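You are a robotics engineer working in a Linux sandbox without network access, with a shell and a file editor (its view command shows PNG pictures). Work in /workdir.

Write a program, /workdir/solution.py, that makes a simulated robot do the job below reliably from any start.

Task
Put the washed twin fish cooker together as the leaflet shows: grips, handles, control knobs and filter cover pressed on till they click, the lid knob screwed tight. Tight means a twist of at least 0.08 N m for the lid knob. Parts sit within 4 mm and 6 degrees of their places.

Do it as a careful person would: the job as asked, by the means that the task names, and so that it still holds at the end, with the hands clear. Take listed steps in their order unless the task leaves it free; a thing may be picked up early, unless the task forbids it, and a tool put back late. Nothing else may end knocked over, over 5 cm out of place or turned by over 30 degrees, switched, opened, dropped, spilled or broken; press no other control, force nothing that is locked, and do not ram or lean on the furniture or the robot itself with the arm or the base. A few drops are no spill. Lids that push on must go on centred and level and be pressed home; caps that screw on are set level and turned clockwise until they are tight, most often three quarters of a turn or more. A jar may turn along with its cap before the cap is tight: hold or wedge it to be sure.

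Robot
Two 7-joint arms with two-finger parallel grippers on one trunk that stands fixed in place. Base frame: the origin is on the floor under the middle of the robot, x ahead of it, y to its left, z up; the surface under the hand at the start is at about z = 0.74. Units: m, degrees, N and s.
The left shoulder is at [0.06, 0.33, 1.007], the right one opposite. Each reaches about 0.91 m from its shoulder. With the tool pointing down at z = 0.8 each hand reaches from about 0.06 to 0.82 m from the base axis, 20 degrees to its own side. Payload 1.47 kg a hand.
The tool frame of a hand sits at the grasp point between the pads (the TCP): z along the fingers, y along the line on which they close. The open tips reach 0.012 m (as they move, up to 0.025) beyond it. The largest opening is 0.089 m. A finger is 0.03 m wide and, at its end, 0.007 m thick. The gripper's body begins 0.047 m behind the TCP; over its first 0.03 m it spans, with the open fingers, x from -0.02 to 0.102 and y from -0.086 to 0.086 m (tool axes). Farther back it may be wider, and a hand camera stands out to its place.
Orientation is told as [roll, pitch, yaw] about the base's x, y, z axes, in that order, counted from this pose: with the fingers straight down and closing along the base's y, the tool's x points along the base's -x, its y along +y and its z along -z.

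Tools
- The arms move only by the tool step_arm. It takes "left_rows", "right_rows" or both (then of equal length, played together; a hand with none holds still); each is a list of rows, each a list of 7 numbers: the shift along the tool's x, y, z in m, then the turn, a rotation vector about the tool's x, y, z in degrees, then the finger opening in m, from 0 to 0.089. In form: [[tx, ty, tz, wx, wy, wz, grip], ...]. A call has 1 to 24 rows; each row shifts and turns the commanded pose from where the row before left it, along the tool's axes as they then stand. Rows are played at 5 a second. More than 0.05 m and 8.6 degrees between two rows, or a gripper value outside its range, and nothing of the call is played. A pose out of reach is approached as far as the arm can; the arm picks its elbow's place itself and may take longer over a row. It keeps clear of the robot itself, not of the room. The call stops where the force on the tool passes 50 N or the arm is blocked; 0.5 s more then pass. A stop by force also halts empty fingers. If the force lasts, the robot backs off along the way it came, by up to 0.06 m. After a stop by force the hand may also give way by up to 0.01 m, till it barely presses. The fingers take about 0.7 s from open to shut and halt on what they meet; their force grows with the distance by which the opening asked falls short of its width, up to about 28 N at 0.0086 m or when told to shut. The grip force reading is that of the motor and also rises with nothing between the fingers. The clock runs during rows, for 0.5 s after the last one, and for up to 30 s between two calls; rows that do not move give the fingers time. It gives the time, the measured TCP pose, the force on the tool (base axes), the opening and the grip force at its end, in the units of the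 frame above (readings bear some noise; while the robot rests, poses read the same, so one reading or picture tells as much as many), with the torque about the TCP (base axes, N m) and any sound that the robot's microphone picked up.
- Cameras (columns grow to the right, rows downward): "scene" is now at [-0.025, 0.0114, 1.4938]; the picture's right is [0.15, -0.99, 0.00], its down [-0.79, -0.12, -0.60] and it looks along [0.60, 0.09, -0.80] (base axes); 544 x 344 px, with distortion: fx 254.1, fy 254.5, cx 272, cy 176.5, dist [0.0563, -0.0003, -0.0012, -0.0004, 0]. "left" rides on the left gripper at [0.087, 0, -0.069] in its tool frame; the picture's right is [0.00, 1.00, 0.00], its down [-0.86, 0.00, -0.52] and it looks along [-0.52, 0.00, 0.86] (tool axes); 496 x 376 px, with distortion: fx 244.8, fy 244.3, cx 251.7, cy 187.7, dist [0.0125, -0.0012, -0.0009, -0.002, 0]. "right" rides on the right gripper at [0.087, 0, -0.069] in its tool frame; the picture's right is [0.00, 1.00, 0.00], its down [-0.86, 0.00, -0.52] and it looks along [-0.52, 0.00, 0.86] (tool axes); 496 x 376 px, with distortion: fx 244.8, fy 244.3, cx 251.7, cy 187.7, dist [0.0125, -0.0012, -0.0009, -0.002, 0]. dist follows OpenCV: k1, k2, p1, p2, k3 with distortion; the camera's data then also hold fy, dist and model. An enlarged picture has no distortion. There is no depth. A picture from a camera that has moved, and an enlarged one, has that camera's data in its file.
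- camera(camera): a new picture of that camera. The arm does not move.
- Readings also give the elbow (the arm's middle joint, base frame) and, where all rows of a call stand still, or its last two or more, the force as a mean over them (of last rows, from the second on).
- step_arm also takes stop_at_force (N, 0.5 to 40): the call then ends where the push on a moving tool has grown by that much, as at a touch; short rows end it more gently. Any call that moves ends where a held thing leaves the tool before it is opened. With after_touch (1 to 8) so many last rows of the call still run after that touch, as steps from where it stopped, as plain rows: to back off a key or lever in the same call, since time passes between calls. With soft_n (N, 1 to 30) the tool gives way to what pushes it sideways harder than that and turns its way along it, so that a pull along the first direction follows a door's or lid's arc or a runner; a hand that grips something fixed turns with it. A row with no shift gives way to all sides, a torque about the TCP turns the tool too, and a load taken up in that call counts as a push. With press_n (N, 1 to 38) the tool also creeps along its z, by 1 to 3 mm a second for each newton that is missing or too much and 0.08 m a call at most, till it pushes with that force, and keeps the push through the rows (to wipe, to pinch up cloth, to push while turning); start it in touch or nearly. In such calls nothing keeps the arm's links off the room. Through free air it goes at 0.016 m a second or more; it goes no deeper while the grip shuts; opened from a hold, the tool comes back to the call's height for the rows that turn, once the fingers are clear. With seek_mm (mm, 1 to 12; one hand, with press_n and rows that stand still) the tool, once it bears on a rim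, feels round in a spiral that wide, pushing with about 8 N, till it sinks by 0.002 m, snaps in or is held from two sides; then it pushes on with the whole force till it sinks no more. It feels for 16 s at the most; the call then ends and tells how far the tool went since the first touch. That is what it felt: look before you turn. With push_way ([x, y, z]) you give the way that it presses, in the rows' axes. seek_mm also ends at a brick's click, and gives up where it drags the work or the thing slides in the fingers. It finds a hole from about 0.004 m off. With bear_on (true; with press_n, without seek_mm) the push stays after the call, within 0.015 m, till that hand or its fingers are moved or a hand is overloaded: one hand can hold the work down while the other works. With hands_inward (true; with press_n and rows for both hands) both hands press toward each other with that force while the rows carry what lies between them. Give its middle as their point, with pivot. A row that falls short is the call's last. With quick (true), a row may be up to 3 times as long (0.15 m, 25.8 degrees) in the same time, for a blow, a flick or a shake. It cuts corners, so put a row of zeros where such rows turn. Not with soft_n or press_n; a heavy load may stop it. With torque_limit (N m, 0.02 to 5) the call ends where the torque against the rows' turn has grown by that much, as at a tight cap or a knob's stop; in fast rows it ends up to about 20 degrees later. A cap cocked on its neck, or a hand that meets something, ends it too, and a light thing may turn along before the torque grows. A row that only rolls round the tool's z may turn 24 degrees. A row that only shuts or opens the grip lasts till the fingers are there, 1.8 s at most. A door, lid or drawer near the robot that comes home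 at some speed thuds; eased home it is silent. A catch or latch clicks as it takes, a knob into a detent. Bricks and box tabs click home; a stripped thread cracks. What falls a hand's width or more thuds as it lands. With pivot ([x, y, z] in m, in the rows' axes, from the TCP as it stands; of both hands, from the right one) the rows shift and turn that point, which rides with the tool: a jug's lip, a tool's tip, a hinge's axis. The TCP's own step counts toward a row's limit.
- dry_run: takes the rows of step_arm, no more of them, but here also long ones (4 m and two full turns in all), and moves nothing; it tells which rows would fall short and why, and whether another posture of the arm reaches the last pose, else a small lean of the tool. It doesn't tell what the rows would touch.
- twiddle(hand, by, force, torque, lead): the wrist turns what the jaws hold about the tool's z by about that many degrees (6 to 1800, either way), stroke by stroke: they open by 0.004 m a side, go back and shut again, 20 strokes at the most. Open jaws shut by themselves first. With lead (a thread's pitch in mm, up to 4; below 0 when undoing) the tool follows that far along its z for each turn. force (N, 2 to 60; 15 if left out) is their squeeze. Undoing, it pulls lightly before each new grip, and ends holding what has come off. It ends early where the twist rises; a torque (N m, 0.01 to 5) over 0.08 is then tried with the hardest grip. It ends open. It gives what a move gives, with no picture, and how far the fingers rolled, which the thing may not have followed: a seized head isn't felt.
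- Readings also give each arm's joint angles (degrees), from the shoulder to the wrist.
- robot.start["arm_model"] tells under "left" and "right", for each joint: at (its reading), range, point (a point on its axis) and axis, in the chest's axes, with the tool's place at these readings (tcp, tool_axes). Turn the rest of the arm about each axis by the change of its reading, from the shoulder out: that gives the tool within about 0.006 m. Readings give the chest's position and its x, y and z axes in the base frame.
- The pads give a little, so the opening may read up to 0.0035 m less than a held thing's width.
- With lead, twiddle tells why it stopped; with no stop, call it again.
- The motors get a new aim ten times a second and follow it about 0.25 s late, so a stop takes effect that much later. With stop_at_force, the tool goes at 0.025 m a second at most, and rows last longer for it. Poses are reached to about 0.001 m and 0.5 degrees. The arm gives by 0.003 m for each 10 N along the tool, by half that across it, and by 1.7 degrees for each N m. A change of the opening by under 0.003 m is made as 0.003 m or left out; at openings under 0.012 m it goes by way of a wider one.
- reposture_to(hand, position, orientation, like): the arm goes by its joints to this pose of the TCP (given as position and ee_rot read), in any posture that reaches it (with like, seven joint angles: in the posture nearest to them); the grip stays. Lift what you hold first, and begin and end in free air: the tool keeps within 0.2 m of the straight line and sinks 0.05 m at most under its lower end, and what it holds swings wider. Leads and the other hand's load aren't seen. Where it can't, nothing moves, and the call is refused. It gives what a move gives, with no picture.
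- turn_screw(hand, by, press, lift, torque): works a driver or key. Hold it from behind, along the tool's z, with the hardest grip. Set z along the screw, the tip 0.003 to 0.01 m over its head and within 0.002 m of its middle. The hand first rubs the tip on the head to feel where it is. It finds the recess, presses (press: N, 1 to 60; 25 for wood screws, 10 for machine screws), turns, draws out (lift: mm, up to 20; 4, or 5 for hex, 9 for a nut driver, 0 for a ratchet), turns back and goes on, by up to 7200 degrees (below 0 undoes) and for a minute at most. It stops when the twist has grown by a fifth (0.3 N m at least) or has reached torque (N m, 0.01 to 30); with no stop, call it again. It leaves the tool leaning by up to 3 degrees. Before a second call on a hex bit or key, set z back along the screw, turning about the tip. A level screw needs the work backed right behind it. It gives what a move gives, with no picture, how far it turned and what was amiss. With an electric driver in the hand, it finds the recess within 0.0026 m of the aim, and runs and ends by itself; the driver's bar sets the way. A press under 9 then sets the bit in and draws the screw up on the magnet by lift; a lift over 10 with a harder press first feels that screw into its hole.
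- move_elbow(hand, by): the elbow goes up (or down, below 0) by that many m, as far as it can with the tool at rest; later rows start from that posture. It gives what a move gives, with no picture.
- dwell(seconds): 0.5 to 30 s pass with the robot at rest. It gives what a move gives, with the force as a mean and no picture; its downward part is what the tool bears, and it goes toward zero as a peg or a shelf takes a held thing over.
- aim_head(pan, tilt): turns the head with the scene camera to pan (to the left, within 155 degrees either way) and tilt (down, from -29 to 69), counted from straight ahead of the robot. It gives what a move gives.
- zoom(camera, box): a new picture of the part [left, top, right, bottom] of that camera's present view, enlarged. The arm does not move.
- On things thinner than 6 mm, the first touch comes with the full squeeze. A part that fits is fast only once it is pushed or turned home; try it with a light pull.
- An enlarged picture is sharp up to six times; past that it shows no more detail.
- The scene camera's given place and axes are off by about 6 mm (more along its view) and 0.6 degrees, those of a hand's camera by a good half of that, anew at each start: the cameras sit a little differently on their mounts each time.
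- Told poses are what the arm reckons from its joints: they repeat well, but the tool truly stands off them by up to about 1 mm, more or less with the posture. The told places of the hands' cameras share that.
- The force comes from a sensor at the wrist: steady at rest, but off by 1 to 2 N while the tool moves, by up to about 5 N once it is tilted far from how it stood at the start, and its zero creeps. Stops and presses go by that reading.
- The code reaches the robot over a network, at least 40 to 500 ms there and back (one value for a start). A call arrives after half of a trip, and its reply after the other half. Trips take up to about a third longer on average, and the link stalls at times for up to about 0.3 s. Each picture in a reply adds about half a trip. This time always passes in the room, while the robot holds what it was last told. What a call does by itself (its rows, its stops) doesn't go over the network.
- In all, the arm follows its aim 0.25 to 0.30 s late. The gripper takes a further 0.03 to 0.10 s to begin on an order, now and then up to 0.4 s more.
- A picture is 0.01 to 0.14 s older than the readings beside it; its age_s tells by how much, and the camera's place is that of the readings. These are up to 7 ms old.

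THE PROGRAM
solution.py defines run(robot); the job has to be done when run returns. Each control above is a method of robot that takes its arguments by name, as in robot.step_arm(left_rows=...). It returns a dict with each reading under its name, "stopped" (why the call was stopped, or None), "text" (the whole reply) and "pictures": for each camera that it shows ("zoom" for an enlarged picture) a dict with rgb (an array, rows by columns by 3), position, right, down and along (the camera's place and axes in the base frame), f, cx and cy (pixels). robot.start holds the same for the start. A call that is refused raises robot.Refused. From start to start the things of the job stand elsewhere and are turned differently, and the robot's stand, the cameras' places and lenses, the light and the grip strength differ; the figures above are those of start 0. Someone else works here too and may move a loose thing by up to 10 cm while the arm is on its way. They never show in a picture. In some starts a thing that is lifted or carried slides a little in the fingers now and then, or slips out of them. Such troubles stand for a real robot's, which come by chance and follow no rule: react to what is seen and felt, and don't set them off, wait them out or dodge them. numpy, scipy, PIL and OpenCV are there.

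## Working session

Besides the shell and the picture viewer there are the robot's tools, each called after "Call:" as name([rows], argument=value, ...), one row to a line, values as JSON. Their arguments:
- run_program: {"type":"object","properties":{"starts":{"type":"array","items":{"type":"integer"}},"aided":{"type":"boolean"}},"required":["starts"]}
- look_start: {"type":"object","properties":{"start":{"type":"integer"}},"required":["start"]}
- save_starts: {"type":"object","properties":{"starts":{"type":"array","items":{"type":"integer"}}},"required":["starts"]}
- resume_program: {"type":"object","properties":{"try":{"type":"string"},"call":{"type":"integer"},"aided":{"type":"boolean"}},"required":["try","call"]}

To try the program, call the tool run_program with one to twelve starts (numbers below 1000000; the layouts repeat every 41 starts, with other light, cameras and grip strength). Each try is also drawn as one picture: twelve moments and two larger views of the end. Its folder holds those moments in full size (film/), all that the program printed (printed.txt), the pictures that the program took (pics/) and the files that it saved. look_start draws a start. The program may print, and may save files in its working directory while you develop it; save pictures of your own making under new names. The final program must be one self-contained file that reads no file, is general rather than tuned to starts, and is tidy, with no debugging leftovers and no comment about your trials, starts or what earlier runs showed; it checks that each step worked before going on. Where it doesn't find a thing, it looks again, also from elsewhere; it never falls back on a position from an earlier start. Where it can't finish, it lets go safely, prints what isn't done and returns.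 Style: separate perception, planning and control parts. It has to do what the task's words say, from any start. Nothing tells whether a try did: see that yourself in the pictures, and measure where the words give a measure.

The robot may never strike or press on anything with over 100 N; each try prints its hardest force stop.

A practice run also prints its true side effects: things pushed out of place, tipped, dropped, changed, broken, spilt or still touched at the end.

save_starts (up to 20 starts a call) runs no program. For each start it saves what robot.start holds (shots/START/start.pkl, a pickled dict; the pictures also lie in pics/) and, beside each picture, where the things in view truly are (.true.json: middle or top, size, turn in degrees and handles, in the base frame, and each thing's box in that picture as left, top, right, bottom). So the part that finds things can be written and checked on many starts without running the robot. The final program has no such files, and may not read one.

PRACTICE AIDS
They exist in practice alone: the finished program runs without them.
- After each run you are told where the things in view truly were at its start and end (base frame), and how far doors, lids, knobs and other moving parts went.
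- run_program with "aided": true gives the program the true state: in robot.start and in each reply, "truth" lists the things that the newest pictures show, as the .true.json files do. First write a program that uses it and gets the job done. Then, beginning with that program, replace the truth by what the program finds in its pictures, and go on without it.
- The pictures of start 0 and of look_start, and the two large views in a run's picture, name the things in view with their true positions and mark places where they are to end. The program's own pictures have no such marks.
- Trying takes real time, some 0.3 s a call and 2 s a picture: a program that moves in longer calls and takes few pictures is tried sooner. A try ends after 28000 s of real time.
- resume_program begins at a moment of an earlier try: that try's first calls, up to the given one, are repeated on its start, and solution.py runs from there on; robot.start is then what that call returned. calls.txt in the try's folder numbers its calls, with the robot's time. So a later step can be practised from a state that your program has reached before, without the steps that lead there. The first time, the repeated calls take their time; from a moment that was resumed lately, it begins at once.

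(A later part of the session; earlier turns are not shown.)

Call:
run_program(starts=[32,33,34,35,36,37,38,39,40,300,301,302])

```text
start 32: the program ran to its end; ended at 1539 s after 671 calls; force stops 0; side effects: none; picture: runs/046_start32/film.png
truly, at the start (base frame, m): fish cooker housing middle [0.57, 0.254, 0.802], turned -88.0 degrees; enamel oil pot middle [0.544, 0.838, 0.798], turned -21.0 degrees; heater unit middle [0.491, 0.561, 0.817], turned -89.0 degrees; element guard middle [0.5, -0.384, 0.778], turned 99.0 degrees; small fry basket middle [0.289, -0.048, 0.795], turned 0.0 degrees; small fry basket middle [0.289, -0.268, 0.795], turned 0.0 degrees; drip cup middle [0.254, 0.63, 0.768], turned 71.0 degrees; fish cooker lid middle [0.477, -0.103, 0.763], turned -88.0 degrees; grease filter middle [0.656, -0.159, 0.752], turned 75.0 degrees; charcoal filter middle [0.644, -0.36, 0.752], turned 67.0 degrees; red heat knob middle [0.265, 0.902, 0.756], turned 57.0 degrees; white timer knob middle [0.299, 0.842, 0.756], turned -111.0 degrees; basket handle middle [0.663, -0.013, 0.757], turned 0.0 degrees; side grip middle [0.297, 0.581, 0.76], turned -89.0 degrees; basket handle middle [0.717, -0.013, 0.757], turned 0.0 degrees; side grip middle [0.271, 0.493, 0.76], turned -180.0 degrees
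truly, at the end (base frame, m): fish cooker housing middle [0.569, 0.255, 0.802], turned -89.0 degrees; enamel oil pot middle [0.542, 0.26, 0.818], turned -89.0 degrees; heater unit middle [0.588, 0.261, 0.841], turned -89.0 degrees; element guard middle [0.539, 0.26, 0.816], turned 91.0 degrees; small fry basket middle [0.511, 0.312, 0.836], turned -89.0 degrees; small fry basket middle [0.514, 0.207, 0.836], turned -89.0 degrees; drip cup middle [0.615, 0.12, 0.824], turned -88.0 degrees; fish cooker lid middle [0.542, 0.26, 0.876], turned -89.0 degrees; red heat knob middle [0.674, 0.3, 0.909], turned -89.0 degrees; white timer knob middle [0.676, 0.224, 0.909], turned -90.0 degrees; basket handle middle [0.397, 0.31, 0.881], turned -89.0 degrees; side grip middle [0.525, 0.119, 0.842], turned 91.0 degrees; basket handle middle [0.4, 0.205, 0.881], turned -89.0 degrees; side grip middle [0.518, 0.399, 0.842], turned -88.0 degrees; filter cover middle [0.564, 0.26, 0.889], turned 91.0 degrees; lid knob middle [0.5, 0.259, 0.886], turned 110.0 degrees
All parts are mounted.

start 33: the program ran to its end; ended at 939 s after 356 calls; force stops 0; side effects: none; picture: runs/046_start33/film.png
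truly, at the start (base frame, m): fish cooker housing middle [0.656, 0.209, 0.802], turned -94.0 degrees; enamel oil pot middle [0.538, 0.821, 0.798], turned -179.0 degrees; heater unit middle [0.543, 0.519, 0.817], turned -88.0 degrees; element guard middle [0.527, -0.346, 0.778], turned 1.0 degrees; small fry basket middle [0.315, 0.018, 0.794], turned 13.0 degrees; small fry basket middle [0.33, -0.318, 0.795], turned 1.0 degrees; drip cup middle [0.322, 0.593, 0.768], turned -123.0 degrees; fish cooker lid middle [0.523, -0.101, 0.763], turned 1.0 degrees; grease filter middle [0.724, -0.174, 0.752], turned -19.0 degrees; charcoal filter middle [0.74, -0.25, 0.752], turned 0.0 degrees; red heat knob middle [0.289, 0.797, 0.756], turned -78.0 degrees; white timer knob middle [0.301, 0.849, 0.756], turned 57.0 degrees; basket handle middle [0.713, -0.063, 0.757], turned 0.0 degrees; side grip middle [0.324, 0.338, 0.752], turned 22.0 degrees; basket handle middle [0.769, -0.032, 0.757], turned 165.0 degrees; side grip middle [0.449, 0.346, 0.752], turned -86.0 degrees
truly, at the end (base frame, m): fish cooker housing middle [0.655, 0.209, 0.802], turned -94.0 degrees; enamel oil pot middle [0.628, 0.216, 0.818], turned 86.0 degrees; heater unit middle [0.543, 0.519, 0.817], turned -88.0 degrees; element guard middle [0.527, -0.346, 0.778], turned 1.0 degrees; small fry basket middle [0.315, 0.018, 0.794], turned 13.0 degrees; small fry basket middle [0.33, -0.318, 0.795], turned 1.0 degrees; drip cup middle [0.688, 0.07, 0.824], turned 86.0 degrees; fish cooker lid middle [0.523, -0.101, 0.763], turned 1.0 degrees; grease filter middle [0.724, -0.174, 0.752], turned -19.0 degrees; charcoal filter middle [0.74, -0.25, 0.752], turned 0.0 degrees; red heat knob middle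 [0.289, 0.797, 0.756], turned -78.0 degrees; white timer knob middle [0.301, 0.849, 0.756], turned 57.0 degrees; basket handle middle [0.713, -0.063, 0.757], turned 0.0 degrees; side grip middle [0.619, 0.357, 0.842], turned 85.0 degrees; basket handle middle [0.769, -0.032, 0.757], turned 165.0 degrees; side grip middle [0.598, 0.078, 0.842], turned 85.0 degrees
Trying the heater again: the seat of the heater is out of reach.
Trying the heater again: the seat of the heater is out of reach.
Trying the heater again: the seat of the heater is out of reach.
Trying the heater again: the seat of the heater is out of reach.
Trying the heater again: the seat of the heater is out of reach.
Trying the heater again: the seat of the heater is out of reach.
Trying the heater again: the seat of the heater is out of reach.
Stopped: the seat of the heater is out of reach. Not mounted: heater, red knob, white knob, guard, basket, basket, handle, handle, lid, grease filter, charcoal filter, lid knob, filter cover

start 34: the program ran to its end; ended at 1639 s after 831 calls; force stops 0; side effects: none; picture: runs/046_start34/film.png
truly, at the start (base frame, m): fish cooker housing middle [0.58, 0.294, 0.802], turned -177.0 degrees; enamel oil pot middle [0.541, 0.841, 0.798], turned -91.0 degrees; heater unit middle [0.501, 0.562, 0.817], turned -86.0 degrees; element guard middle [0.479, -0.317, 0.778], turned -74.0 degrees; small fry basket middle [0.257, -0.063, 0.795], turned 177.0 degrees; small fry basket middle [0.276, -0.254, 0.795], turned -1.0 degrees; drip cup middle [0.284, 0.741, 0.768], turned -86.0 degrees; fish cooker lid middle [0.477, -0.045, 0.763], turned -1.0 degrees; grease filter middle [0.686, -0.133, 0.752], turned 2.0 degrees; charcoal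 filter middle [0.756, -0.398, 0.751], turned 0.0 degrees; red heat knob middle [0.37, 0.822, 0.756], turned -122.0 degrees; white timer knob middle [0.316, 0.798, 0.756], turned -77.0 degrees; basket handle middle [0.654, -0.017, 0.757], turned 2.0 degrees; side grip middle [0.356, 0.579, 0.76], turned -1.0 degrees; basket handle middle [0.708, -0.015, 0.757], turned 2.0 degrees; side grip middle [0.315, 0.453, 0.76], turned -137.0 degrees
truly, at the end (base frame, m): fish cooker housing middle [0.576, 0.294, 0.802], turned -177.0 degrees; enamel oil pot middle [0.581, 0.322, 0.818], turned -177.0 degrees; heater unit middle [0.584, 0.276, 0.841], turned -177.0 degrees; element guard middle [0.582, 0.327, 0.816], turned -177.0 degrees; small fry basket middle [0.631, 0.353, 0.836], turned -177.0 degrees; small fry basket middle [0.527, 0.348, 0.836], turned -177.0 degrees; drip cup middle [0.443, 0.245, 0.824], turned -177.0 degrees; fish cooker lid middle [0.58, 0.321, 0.876], turned -177.0 degrees; red heat knob middle [0.626, 0.191, 0.909], turned -175.0 degrees; white timer knob middle [0.55, 0.188, 0.909], turned -178.0 degrees; basket handle middle [0.626, 0.466, 0.881], turned -177.0 degrees; side grip middle [0.44, 0.335, 0.842], turned 2.0 degrees; basket handle middle [0.52, 0.462, 0.881], turned -177.0 degrees; filter cover middle [0.581, 0.3, 0.889], turned -177.0 degrees; lid knob middle [0.579, 0.363, 0.886], turned 122.0 degrees; long white board middle [0.43, 0.682, 0.775], turned -86.0 degrees
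Trying the heater again: the left arm was halted: stopped in row 6 (left hand): the held thing left the tool; the commanded pose is now the measured one.
Trying the white knob again: the left arm was halted: stopped in row 7 (left hand): the held thing left the tool; the commanded pose is now the measured one.
Trying the lid knob again: the left arm was halted: stopped in row 19 (left hand): the held thing left the tool; the commanded pose is now the measured one.
All parts are mounted.

start 35: the program ran to its end; ended at 1947 s after 978 calls; force stops 0; side effects: none; picture: runs/046_start35/film.png
truly, at the start (base frame, m): fish cooker housing middle [0.544, 0.264, 0.802], turned -86.0 degrees; enamel oil pot middle [0.544, 0.85, 0.798], turned -108.0 degrees; heater unit middle [0.488, 0.55, 0.817], turned -90.0 degrees; element guard middle [0.458, -0.355, 0.778], turned -110.0 degrees; small fry basket middle [0.29, 0.042, 0.795], turned -155.0 degrees; small fry basket middle [0.286, -0.267, 0.795], turned 0.0 degrees; drip cup middle [0.249, 0.664, 0.768], turned -173.0 degrees; fish cooker lid middle [0.495, -0.054, 0.763], turned 85.0 degrees; grease filter middle [0.69, -0.13, 0.752], turned 0.0 degrees; charcoal filter middle [0.648, -0.198, 0.752], turned -95.0 degrees; red heat knob middle [0.233, 0.751, 0.754], turned 82.0 degrees; white timer knob middle [0.374, 0.856, 0.756], turned 124.0 degrees; basket handle middle [0.663, -0.013, 0.757], turned 0.0 degrees; side grip middle [0.297, 0.376, 0.752], turned -108.0 degrees; basket handle middle [0.717, -0.013, 0.757], turned 0.0 degrees; side grip middle [0.285, 0.493, 0.76], turned -78.0 degrees
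truly, at the end (base frame, m): fish cooker housing middle [0.54, 0.261, 0.802], turned -86.0 degrees; enamel oil pot middle [0.513, 0.265, 0.818], turned 94.0 degrees; heater unit middle [0.557, 0.269, 0.841], turned -86.0 degrees; element guard middle [0.51, 0.263, 0.816], turned -86.0 degrees; small fry basket middle [0.48, 0.315, 0.836], turned -85.0 degrees; small fry basket middle [0.489, 0.209, 0.836], turned -86.0 degrees; drip cup middle [0.594, 0.129, 0.824], turned 94.0 degrees; fish cooker lid middle [0.513, 0.265, 0.876], turned -85.0 degrees; red heat knob middle [0.641, 0.313, 0.909], turned -87.0 degrees; white timer knob middle [0.647, 0.237, 0.909], turned -87.0 degrees; basket handle middle [0.367, 0.306, 0.881], turned -85.0 degrees; side grip middle [0.482, 0.402, 0.842], turned -85.0 degrees; basket handle middle [0.375, 0.201, 0.881], turned -86.0 degrees; side grip middle [0.504, 0.123, 0.842], turned 94.0 degrees; filter cover middle [0.535, 0.267, 0.889], turned -86.0 degrees; lid knob middle [0.471, 0.262, 0.886], turned 78.0 degrees
Trying the red knob again: the left arm was halted: stopped in row 6 (left hand): the held thing left the tool; the commanded pose is now the measured one.
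Trying the red knob again: the left arm was halted: stopped in row 6 (left hand): the held thing left the tool; the commanded pose is now the measured one.
Trying the charcoal filter again: the left arm was halted: stopped in row 6 (left hand): the held thing left the tool; the commanded pose is now the measured one.
All parts are mounted.

start 36: the program ran to its end; ended at 1661 s after 914 calls; force stops 0; side effects: none; picture: runs/046_start36/film.png
truly, at the start (base frame, m): fish cooker housing middle [0.585, 0.263, 0.802], turned -93.0 degrees; enamel oil pot middle [0.466, 0.84, 0.798], turned -11.0 degrees; heater unit middle [0.491, 0.566, 0.817], turned -90.0 degrees; element guard middle [0.477, -0.302, 0.778], turned -89.0 degrees; small fry basket middle [0.289, -0.036, 0.795], turned 1.0 degrees; small fry basket middle [0.292, -0.256, 0.795], turned 1.0 degrees; drip cup middle [0.287, 0.665, 0.768], turned 45.0 degrees; fish cooker lid middle [0.486, -0.039, 0.763], turned 1.0 degrees; grease filter middle [0.69, -0.13, 0.752], turned 0.0 degrees; charcoal filter middle [0.643, -0.291, 0.752], turned 41.0 degrees; red heat knob middle [0.218, 0.876, 0.748], turned 141.0 degrees; white timer knob middle [0.252, 0.814, 0.756], turned 51.0 degrees; basket handle middle [0.663, -0.013, 0.757], turned 0.0 degrees; side grip middle [0.294, 0.387, 0.752], turned -42.0 degrees; basket handle middle [0.717, -0.013, 0.757], turned 0.0 degrees; side grip middle [0.266, 0.572, 0.76], turned 169.0 degrees
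truly, at the end (base frame, m): fish cooker housing middle [0.584, 0.263, 0.802], turned -93.0 degrees; enamel oil pot middle [0.557, 0.27, 0.818], turned -94.0 degrees; heater unit middle [0.602, 0.269, 0.841], turned -93.0 degrees; element guard middle [0.552, 0.271, 0.816], turned -93.0 degrees; small fry basket middle [0.531, 0.325, 0.836], turned -94.0 degrees; small fry basket middle [0.527, 0.218, 0.836], turned -93.0 degrees; drip cup middle [0.62, 0.125, 0.824], turned -94.0 degrees; fish cooker lid middle [0.557, 0.27, 0.876], turned -93.0 degrees; red heat knob middle [0.691, 0.301, 0.909], turned -92.0 degrees; white timer knob middle [0.687, 0.226, 0.909], turned -93.0 degrees; basket handle middle [0.418, 0.332, 0.881], turned -93.0 degrees; side grip middle [0.545, 0.411, 0.842], turned 87.0 degrees; basket handle middle [0.413, 0.224, 0.881], turned -93.0 degrees; side grip middle [0.53, 0.131, 0.842], turned -93.0 degrees; filter cover middle [0.579, 0.268, 0.889], turned 87.0 degrees; lid knob middle [0.515, 0.272, 0.886], turned 117.0 degrees
Trying the drip cup again: the left arm was halted: stopped in row 18 (left hand): the held thing left the tool; the commanded pose is now the measured one.
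Trying the lid again: the left arm was halted: stopped in row 7 (left hand): the held thing left the tool; the commanded pose is now the measured one.
Trying the filter cover again: the left arm was halted: stopped in row 13 (left hand): the held thing left the tool; the commanded pose is now the measured one.
All parts are mounted.

start 37: the program ran to its end; ended at 1515 s after 839 calls; force stops 0; side effects: none; picture: runs/046_start37/film.png
truly, at the start (base frame, m): fish cooker housing middle [0.552, 0.258, 0.802], turned -91.0 degrees; enamel oil pot middle [0.512, 0.82, 0.798], turned 117.0 degrees; heater unit middle [0.488, 0.55, 0.817], turned -90.0 degrees; element guard middle [0.519, -0.347, 0.778], turned 59.0 degrees; small fry basket middle [0.28, -0.046, 0.795], turned 1.0 degrees; small fry basket middle [0.284, -0.266, 0.795], turned 1.0 degrees; drip cup middle [0.322, 0.735, 0.768], turned -168.0 degrees; fish cooker lid middle [0.477, -0.049, 0.763], turned 1.0 degrees; grease filter middle [0.693, -0.135, 0.752], turned 0.0 degrees; charcoal filter middle [0.693, -0.205, 0.752], turned 0.0 degrees; red heat knob middle [0.234, 0.821, 0.755], turned 174.0 degrees; white timer knob middle [0.307, 0.847, 0.756], turned -174.0 degrees; basket handle middle [0.665, -0.018, 0.757], turned 0.0 degrees; side grip middle [0.321, 0.575, 0.76], turned -113.0 degrees; basket handle middle [0.719, -0.018, 0.757], turned 0.0 degrees; side grip middle [0.295, 0.505, 0.76], turned -90.0 degrees
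truly, at the end (base frame, m): fish cooker housing middle [0.551, 0.258, 0.802], turned -91.0 degrees; enamel oil pot middle [0.525, 0.264, 0.818], turned 88.0 degrees; heater unit middle [0.57, 0.263, 0.841], turned -92.0 degrees; element guard middle [0.521, 0.265, 0.816], turned 89.0 degrees; small fry basket middle [0.498, 0.318, 0.836], turned -92.0 degrees; small fry basket middle [0.495, 0.212, 0.836], turned -91.0 degrees; drip cup middle [0.592, 0.122, 0.824], turned -92.0 degrees; fish cooker lid middle [0.525, 0.266, 0.876], turned -92.0 degrees; red heat knob middle [0.658, 0.299, 0.909], turned -91.0 degrees; white timer knob middle [0.656, 0.223, 0.909], turned -92.0 degrees; basket handle middle [0.384, 0.321, 0.881], turned -91.0 degrees; side grip middle [0.501, 0.125, 0.842], turned 88.0 degrees; basket handle middle [0.381, 0.214, 0.881], turned -91.0 degrees; side grip middle [0.508, 0.405, 0.842], turned -92.0 degrees; filter cover middle [0.547, 0.265, 0.889], turned 88.0 degrees; lid knob middle [0.483, 0.267, 0.886], turned -175.0 degrees
All parts are mounted.

start 38: the program ran to its end; ended at 1952 s after 1078 calls; force stops 0; side effects: none; picture: runs/046_start38/film.png
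truly, at the start (base frame, m): fish cooker housing middle [0.59, 0.252, 0.802], turned 98.0 degrees; enamel oil pot middle [0.564, 0.815, 0.798], turned -96.0 degrees; heater unit middle [0.488, 0.55, 0.817], turned -90.0 degrees; element guard middle [0.452, -0.288, 0.778], turned 0.0 degrees; small fry basket middle [0.286, -0.039, 0.795], turned 175.0 degrees; small fry basket middle [0.289, -0.268, 0.795], turned 0.0 degrees; drip cup middle [0.243, 0.739, 0.768], turned -40.0 degrees; fish cooker lid middle [0.486, -0.055, 0.763], turned 0.0 degrees; grease filter middle [0.634, -0.251, 0.752], turned -11.0 degrees; charcoal filter middle [0.724, -0.243, 0.752], turned 19.0 degrees; red heat knob middle [0.306, 0.907, 0.754], turned 40.0 degrees; white timer knob middle [0.232, 0.819, 0.754], turned -97.0 degrees; basket handle middle [0.663, -0.013, 0.757], turned 0.0 degrees; side grip middle [0.259, 0.604, 0.76], turned -142.0 degrees; basket handle middle [0.717, -0.013, 0.757], turned 0.0 degrees; side grip middle [0.303, 0.393, 0.752], turned -143.0 degrees
truly, at the end (base frame, m): fish cooker housing middle [0.59, 0.252, 0.802], turned 98.0 degrees; enamel oil pot middle [0.619, 0.251, 0.818], turned -82.0 degrees; heater unit middle [0.574, 0.245, 0.841], turned 98.0 degrees; element guard middle [0.624, 0.251, 0.816], turned 97.0 degrees; small fry basket middle [0.661, 0.201, 0.836], turned 98.0 degrees; small fry basket middle [0.641, 0.308, 0.836], turned 97.0 degrees; drip cup middle [0.53, 0.381, 0.824], turned -82.0 degrees; fish cooker lid middle [0.618, 0.251, 0.876], turned 98.0 degrees; red heat knob middle [0.493, 0.196, 0.909], turned 97.0 degrees; white timer knob middle [0.483, 0.271, 0.909], turned 97.0 degrees; basket handle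 middle [0.774, 0.216, 0.881], turned 98.0 degrees; side grip middle [0.619, 0.391, 0.842], turned -82.0 degrees; basket handle middle [0.754, 0.322, 0.881], turned 97.0 degrees; side grip middle [0.656, 0.114, 0.842], turned 98.0 degrees; filter cover middle [0.597, 0.248, 0.889], turned 98.0 degrees; lid knob middle [0.66, 0.256, 0.886], turned 100.0 degrees
The baskets have slid under the lid: lifting it to check the guard.
Trying the finished lid again: the left arm was halted: stopped in row 5 (left hand): the held thing left the tool; the commanded pose is now the measured one.
The baskets have slid under the lid: lifting it to check the guard.
All parts are mounted.
The basket is off its place.
The handle is off its place.

start 39: the program ran to its end; ended at 2220 s after 1052 calls; force stops 0; side effects: none; picture: runs/046_start39/film.png
truly, at the start (base frame, m): fish cooker housing middle [0.535, 0.145, 0.802], turned -178.0 degrees; enamel oil pot middle [0.487, 0.711, 0.798], turned 0.0 degrees; heater unit middle [0.495, 0.471, 0.817], turned -90.0 degrees; element guard middle [0.519, -0.439, 0.778], turned -93.0 degrees; small fry basket middle [0.272, -0.047, 0.795], turned 169.0 degrees; small fry basket middle [0.289, -0.368, 0.795], turned 0.0 degrees; drip cup middle [0.267, 0.597, 0.768], turned 67.0 degrees; fish cooker lid middle [0.486, -0.155, 0.763], turned 0.0 degrees; grease filter middle [0.694, -0.243, 0.752], turned 1.0 degrees; charcoal filter middle [0.694, -0.313, 0.752], turned 1.0 degrees; red heat knob middle [0.278, 0.755, 0.756], turned 107.0 degrees; white timer knob middle [0.251, 0.673, 0.756], turned -30.0 degrees; basket handle middle [0.665, -0.126, 0.757], turned 1.0 degrees; side grip middle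 [0.267, 0.465, 0.76], turned 77.0 degrees; basket handle middle [0.719, -0.125, 0.757], turned 1.0 degrees; side grip middle [0.264, 0.378, 0.76], turned 77.0 degrees
truly, at the end (base frame, m): fish cooker housing middle [0.534, 0.146, 0.802], turned -177.0 degrees; enamel oil pot middle [0.538, 0.173, 0.818], turned 4.0 degrees; heater unit middle [0.541, 0.128, 0.841], turned -177.0 degrees; element guard middle [0.539, 0.178, 0.816], turned 3.0 degrees; small fry basket middle [0.59, 0.204, 0.836], turned -176.0 degrees; small fry basket middle [0.263, 0.03, 0.824], turned 117.0 degrees; drip cup middle [0.401, 0.097, 0.824], turned 3.0 degrees; fish cooker lid middle [0.486, -0.155, 0.763], turned 0.0 degrees; grease filter middle [0.694, -0.243, 0.752], turned 1.0 degrees; charcoal filter middle [0.694, -0.313, 0.752], turned 1.0 degrees; red heat knob middle [0.584, 0.043, 0.909], turned -176.0 degrees; white timer knob middle [0.508, 0.039, 0.909], turned -177.0 degrees; basket handle middle [0.665, -0.126, 0.757], turned 1.0 degrees; side grip middle [0.397, 0.186, 0.842], turned 3.0 degrees; basket handle middle [0.719, -0.125, 0.757], turned 1.0 degrees; side grip middle [0.677, 0.202, 0.842], turned 3.0 degrees
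Trying the side grip again: the side grip doesn't click.
Trying the side grip again: the seat of the side grip is out of reach.
Trying the side grip again: the seat of the side grip is out of reach.
Trying the basket again: the left arm was halted: stopped in row 12 (left hand): the held thing left the tool; the commanded pose is now the measured one.
Trying the basket again: the basket can't be found.
Trying the basket again: the basket can't be found.
Trying the basket again: the basket can't be found.
Trying the basket again: the basket can't be found.
Trying the basket again: the basket can't be found.
Trying the basket again: the basket can't be found.
Stopped: the basket can't be found. Not mounted: basket, handle, handle, lid, grease filter, charcoal filter, lid knob, filter cover

start 40: the program ran to its end; ended at 1937 s after 938 calls; force stops 0; side effects: none; picture: runs/046_start40/film.png
truly, at the start (base frame, m): fish cooker housing middle [0.542, 0.249, 0.802], turned -90.0 degrees; enamel oil pot middle [0.473, 0.83, 0.798], turned 76.0 degrees; heater unit middle [0.509, 0.545, 0.817], turned -114.0 degrees; element guard middle [0.457, -0.344, 0.778], turned -72.0 degrees; small fry basket middle [0.283, -0.06, 0.795], turned -3.0 degrees; small fry basket middle [0.272, -0.28, 0.795], turned -3.0 degrees; drip cup middle [0.26, 0.655, 0.768], turned -129.0 degrees; fish cooker lid middle [0.48, -0.076, 0.763], turned -3.0 degrees; grease filter middle [0.669, -0.149, 0.752], turned 143.0 degrees; charcoal filter middle [0.701, -0.216, 0.752], turned 1.0 degrees; red heat knob middle [0.242, 0.861, 0.756], turned -122.0 degrees; white timer knob middle [0.23, 0.743, 0.753], turned -145.0 degrees; basket handle middle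 [0.67, -0.03, 0.757], turned 1.0 degrees; side grip middle [0.295, 0.575, 0.76], turned -90.0 degrees; basket handle middle [0.724, -0.029, 0.757], turned 1.0 degrees; side grip middle [0.332, 0.423, 0.757], turned -17.0 degrees
truly, at the end (base frame, m): fish cooker housing middle [0.542, 0.249, 0.802], turned -90.0 degrees; enamel oil pot middle [0.514, 0.254, 0.818], turned -91.0 degrees; heater unit middle [0.56, 0.255, 0.841], turned -90.0 degrees; element guard middle [0.51, 0.254, 0.816], turned 91.0 degrees; small fry basket middle [0.487, 0.309, 0.836], turned -90.0 degrees; small fry basket middle [0.487, 0.202, 0.836], turned -90.0 degrees; drip cup middle [0.585, 0.113, 0.824], turned 90.0 degrees; fish cooker lid middle [0.515, 0.255, 0.876], turned -90.0 degrees; red heat knob middle [0.647, 0.292, 0.909], turned -91.0 degrees; white timer knob middle [0.646, 0.216, 0.909], turned -90.0 degrees; basket handle middle [0.374, 0.308, 0.881], turned -89.0 degrees; side grip middle [0.495, 0.115, 0.842], turned 90.0 degrees; basket handle middle [0.373, 0.202, 0.881], turned -90.0 degrees; side grip middle [0.495, 0.395, 0.842], turned -90.0 degrees; filter cover middle [0.537, 0.255, 0.889], turned 90.0 degrees; lid knob middle [0.473, 0.255, 0.886], turned -177.0 degrees
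All parts are mounted.

start 300: the program ran to its end; ended at 1732 s after 829 calls; force stops 0; side effects: none; picture: runs/046_start300/film.png
truly, at the start (base frame, m): fish cooker housing middle [0.544, 0.203, 0.802], turned -92.0 degrees; enamel oil pot middle [0.564, 0.793, 0.798], turned 159.0 degrees; heater unit middle [0.488, 0.5, 0.817], turned -90.0 degrees; element guard middle [0.53, -0.336, 0.778], turned 87.0 degrees; small fry basket middle [0.28, -0.104, 0.795], turned 0.0 degrees; small fry basket middle [0.28, -0.324, 0.795], turned 0.0 degrees; drip cup middle [0.221, 0.563, 0.764], turned -12.0 degrees; fish cooker lid middle [0.477, -0.111, 0.763], turned 0.0 degrees; grease filter middle [0.714, -0.182, 0.752], turned -71.0 degrees; charcoal filter middle [0.69, -0.258, 0.752], turned 3.0 degrees; red heat knob middle [0.29, 0.847, 0.756], turned 114.0 degrees; white timer knob middle [0.364, 0.767, 0.756], turned 33.0 degrees; basket handle middle [0.653, -0.073, 0.757], turned 3.0 degrees; side grip middle [0.34, 0.556, 0.76], turned 8.0 degrees; basket handle middle [0.707, -0.07, 0.757], turned 3.0 degrees; side grip middle [0.273, 0.396, 0.759], turned 46.0 degrees
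truly, at the end (base frame, m): fish cooker housing middle [0.543, 0.203, 0.802], turned -92.0 degrees; enamel oil pot middle [0.515, 0.208, 0.818], turned 88.0 degrees; heater unit middle [0.563, 0.207, 0.841], turned -91.0 degrees; element guard middle [0.513, 0.208, 0.816], turned 88.0 degrees; small fry basket middle [0.49, 0.263, 0.836], turned -92.0 degrees; small fry basket middle [0.486, 0.158, 0.836], turned -92.0 degrees; drip cup middle [0.582, 0.065, 0.824], turned 88.0 degrees; fish cooker lid middle [0.517, 0.209, 0.876], turned -92.0 degrees; red heat knob middle [0.65, 0.243, 0.909], turned -92.0 degrees; white timer knob middle [0.648, 0.167, 0.909], turned -93.0 degrees; basket handle middle [0.376, 0.266, 0.881], turned -92.0 degrees; side grip middle [0.492, 0.07, 0.842], turned -92.0 degrees; basket handle middle [0.372, 0.162, 0.881], turned -92.0 degrees; side grip middle [0.501, 0.35, 0.842], turned 88.0 degrees; filter cover middle [0.539, 0.208, 0.889], turned 88.0 degrees; lid knob middle [0.475, 0.211, 0.886], turned 138.0 degrees
All parts are mounted.

start 301: the program ran to its end; ended at 1375 s after 725 calls; force stops 0; side effects: none; picture: runs/046_start301/film.png
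truly, at the start (base frame, m): fish cooker housing middle [0.594, 0.26, 0.802], turned -88.0 degrees; enamel oil pot middle [0.61, 0.841, 0.798], turned -103.0 degrees; heater unit middle [0.538, 0.55, 0.817], turned -90.0 degrees; element guard middle [0.53, -0.356, 0.778], turned -132.0 degrees; small fry basket middle [0.333, -0.052, 0.795], turned -1.0 degrees; small fry basket middle [0.331, -0.272, 0.795], turned -1.0 degrees; drip cup middle [0.361, 0.712, 0.768], turned 35.0 degrees; fish cooker lid middle [0.53, -0.061, 0.763], turned -1.0 degrees; grease filter middle [0.746, -0.132, 0.752], turned 2.0 degrees; charcoal filter middle [0.749, -0.202, 0.752], turned 2.0 degrees; red heat knob middle [0.281, 0.89, 0.753], turned -72.0 degrees; white timer knob middle [0.32, 0.781, 0.756], turned 78.0 degrees; basket handle middle [0.715, -0.016, 0.757], turned 2.0 degrees; side grip middle [0.315, 0.458, 0.76], turned 82.0 degrees; basket handle middle [0.769, -0.014, 0.757], turned 2.0 degrees; side grip middle [0.394, 0.488, 0.76], turned 2.0 degrees
truly, at the end (base frame, m): fish cooker housing middle [0.594, 0.26, 0.802], turned -88.0 degrees; enamel oil pot middle [0.568, 0.265, 0.818], turned -88.0 degrees; heater unit middle [0.611, 0.266, 0.841], turned -88.0 degrees; element guard middle [0.562, 0.264, 0.816], turned -88.0 degrees; small fry basket middle [0.536, 0.316, 0.836], turned -87.0 degrees; small fry basket middle [0.539, 0.21, 0.836], turned -88.0 degrees; drip cup middle [0.642, 0.126, 0.824], turned -88.0 degrees; fish cooker lid middle [0.566, 0.264, 0.876], turned -88.0 degrees; red heat knob middle [0.697, 0.307, 0.909], turned -88.0 degrees; white timer knob middle [0.7, 0.232, 0.909], turned -88.0 degrees; basket handle middle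 [0.422, 0.311, 0.881], turned -87.0 degrees; side grip middle [0.541, 0.403, 0.842], turned 92.0 degrees; basket handle middle [0.425, 0.206, 0.881], turned -88.0 degrees; side grip middle [0.552, 0.124, 0.842], turned -88.0 degrees; filter cover middle [0.588, 0.265, 0.889], turned 92.0 degrees; lid knob middle [0.524, 0.263, 0.886], turned 125.0 degrees
All parts are mounted.

start 302: the program ran to its end; ended at 48 s after 12 calls; force stops 0; side effects: none; picture: runs/046_start302/film.png
truly, at the start (base frame, m): fish cooker housing middle [0.573, 0.275, 0.802], turned -91.0 degrees; enamel oil pot middle [0.482, 0.826, 0.798], turned 4.0 degrees; heater unit middle [0.508, 0.588, 0.817], turned -86.0 degrees; element guard middle [0.514, -0.278, 0.778], turned -15.0 degrees; small fry basket middle [0.281, -0.028, 0.795], turned -14.0 degrees; small fry basket middle [0.289, -0.268, 0.795], turned 0.0 degrees; drip cup middle [0.262, 0.722, 0.768], turned -75.0 degrees; fish cooker lid middle [0.486, -0.055, 0.763], turned 0.0 degrees; grease filter middle [0.69, -0.13, 0.752], turned 0.0 degrees; charcoal filter middle [0.69, -0.2, 0.752], turned 0.0 degrees; red heat knob middle [0.324, 0.866, 0.756], turned -71.0 degrees; white timer knob middle [0.29, 0.784, 0.756], turned -83.0 degrees; basket handle middle [0.663, -0.013, 0.757], turned 0.0 degrees; side grip middle [0.264, 0.417, 0.752], turned 55.0 degrees; basket handle middle [0.717, -0.013, 0.757], turned 0.0 degrees; side grip middle [0.287, 0.59, 0.76], turned -139.0 degrees
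truly, at the end (base frame, m): fish cooker housing middle [0.573, 0.275, 0.802], turned -91.0 degrees; enamel oil pot middle [0.482, 0.826, 0.798], turned 4.0 degrees; heater unit middle [0.508, 0.588, 0.817], turned -86.0 degrees; element guard middle [0.514, -0.278, 0.778], turned -15.0 degrees; small fry basket middle [0.281, -0.028, 0.795], turned -14.0 degrees; small fry basket middle [0.289, -0.268, 0.795], turned 0.0 degrees; drip cup middle [0.262, 0.722, 0.768], turned -75.0 degrees; fish cooker lid middle [0.486, -0.055, 0.763], turned 0.0 degrees; grease filter middle [0.69, -0.13, 0.752], turned 0.0 degrees; charcoal filter middle [0.69, -0.2, 0.752], turned 0.0 degrees; white timer knob middle [0.29, 0.784, 0.756], turned -83.0 degrees; basket handle middle [0.663, -0.013, 0.757], turned 0.0 degrees; side grip middle [0.264, 0.417, 0.752], turned 55.0 degrees; basket handle middle [0.717, -0.013, 0.757], turned 0.0 degrees; side grip middle [0.287, 0.59, 0.76], turned -139.0 degrees; filter cover middle [0.69, -0.278, 0.754], turned 0.0 degrees
Stopped: the right hand has no safe route. Not mounted: drip cup, side grip, side grip, pot, heater, red knob, white knob, guard, basket, basket, handle, handle, lid, grease filter, charcoal filter, lid knob, filter cover
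```

```bash
cd /workdir; ls; wc -l src/*.py; for s in 302 33 38 39; do echo == $s; cat runs/046_start$s/printed.txt; wc -l runs/046_start$s/calls.txt; done
```

```text
__pycache__
ba.py
build.py
dev.py
devhooks.py
devlib.py
devshapes.py
dimfit.py
lab.py
lg.sh
montage.py
old
ortho.py
pics
rect.py
runs
shots
shw.py
solution.py
src
start0
tmp
   165 src/a_geometry.py
   111 src/b_shape.py
   490 src/c_parts.py
   301 src/d_vision.py
   484 src/e_search.py
   162 src/f_arm.py
   580 src/g_plan.py
   190 src/h_control.py
   703 src/i_job.py
  3186 total
== 302
Stopped: the right hand has no safe route. Not mounted: drip cup, side grip, side grip, pot, heater, red knob, white knob, guard, basket, basket, handle, handle, lid, grease filter, charcoal filter, lid knob, filter cover
12 runs/046_start302/calls.txt
== 33
Trying the heater again: the seat of the heater is out of reach.
Trying the heater again: the seat of the heater is out of reach.
Trying the heater again: the seat of the heater is out of reach.
Trying the heater again: the seat of the heater is out of reach.
Trying the heater again: the seat of the heater is out of reach.
Trying the heater again: the seat of the heater is out of reach.
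Trying the heater again: the seat of the heater is out of reach.
Stopped: the seat of the heater is out of reach. Not mounted: heater, red knob, white knob, guard, basket, basket, handle, handle, lid, grease filter, charcoal filter, lid knob, filter cover
356 runs/046_start33/calls.txt
== 38
The baskets have slid under the lid: lifting it to check the guard.
Trying the finished lid again: the left arm was halted: stopped in row 5 (left hand): the held thing left the tool; the commanded pose is now the measured one.
The baskets have slid under the lid: lifting it to check the guard.
All parts are mounted.
The basket is off its place.
The handle is off its place.
1078 runs/046_start38/calls.txt
== 39
Trying the side grip again: the side grip doesn't click.
Trying the side grip again: the seat of the side grip is out of reach.
Trying the side grip again: the seat of the side grip is out of reach.
Trying the basket again: the left arm was halted: stopped in row 12 (left hand): the held thing left the tool; the commanded pose is now the measured one.
Trying the basket again: the basket can't be found.
Trying the basket again: the basket can't be found.
Trying the basket again: the basket can't be found.
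Trying the basket again: the basket can't be found.
Trying the basket again: the basket can't be found.
Trying the basket again: the basket can't be found.
Stopped: the basket can't be found. Not mounted: basket, handle, handle, lid, grease filter, charcoal filter, lid knob, filter cover
1052 runs/046_start39/calls.txt
```

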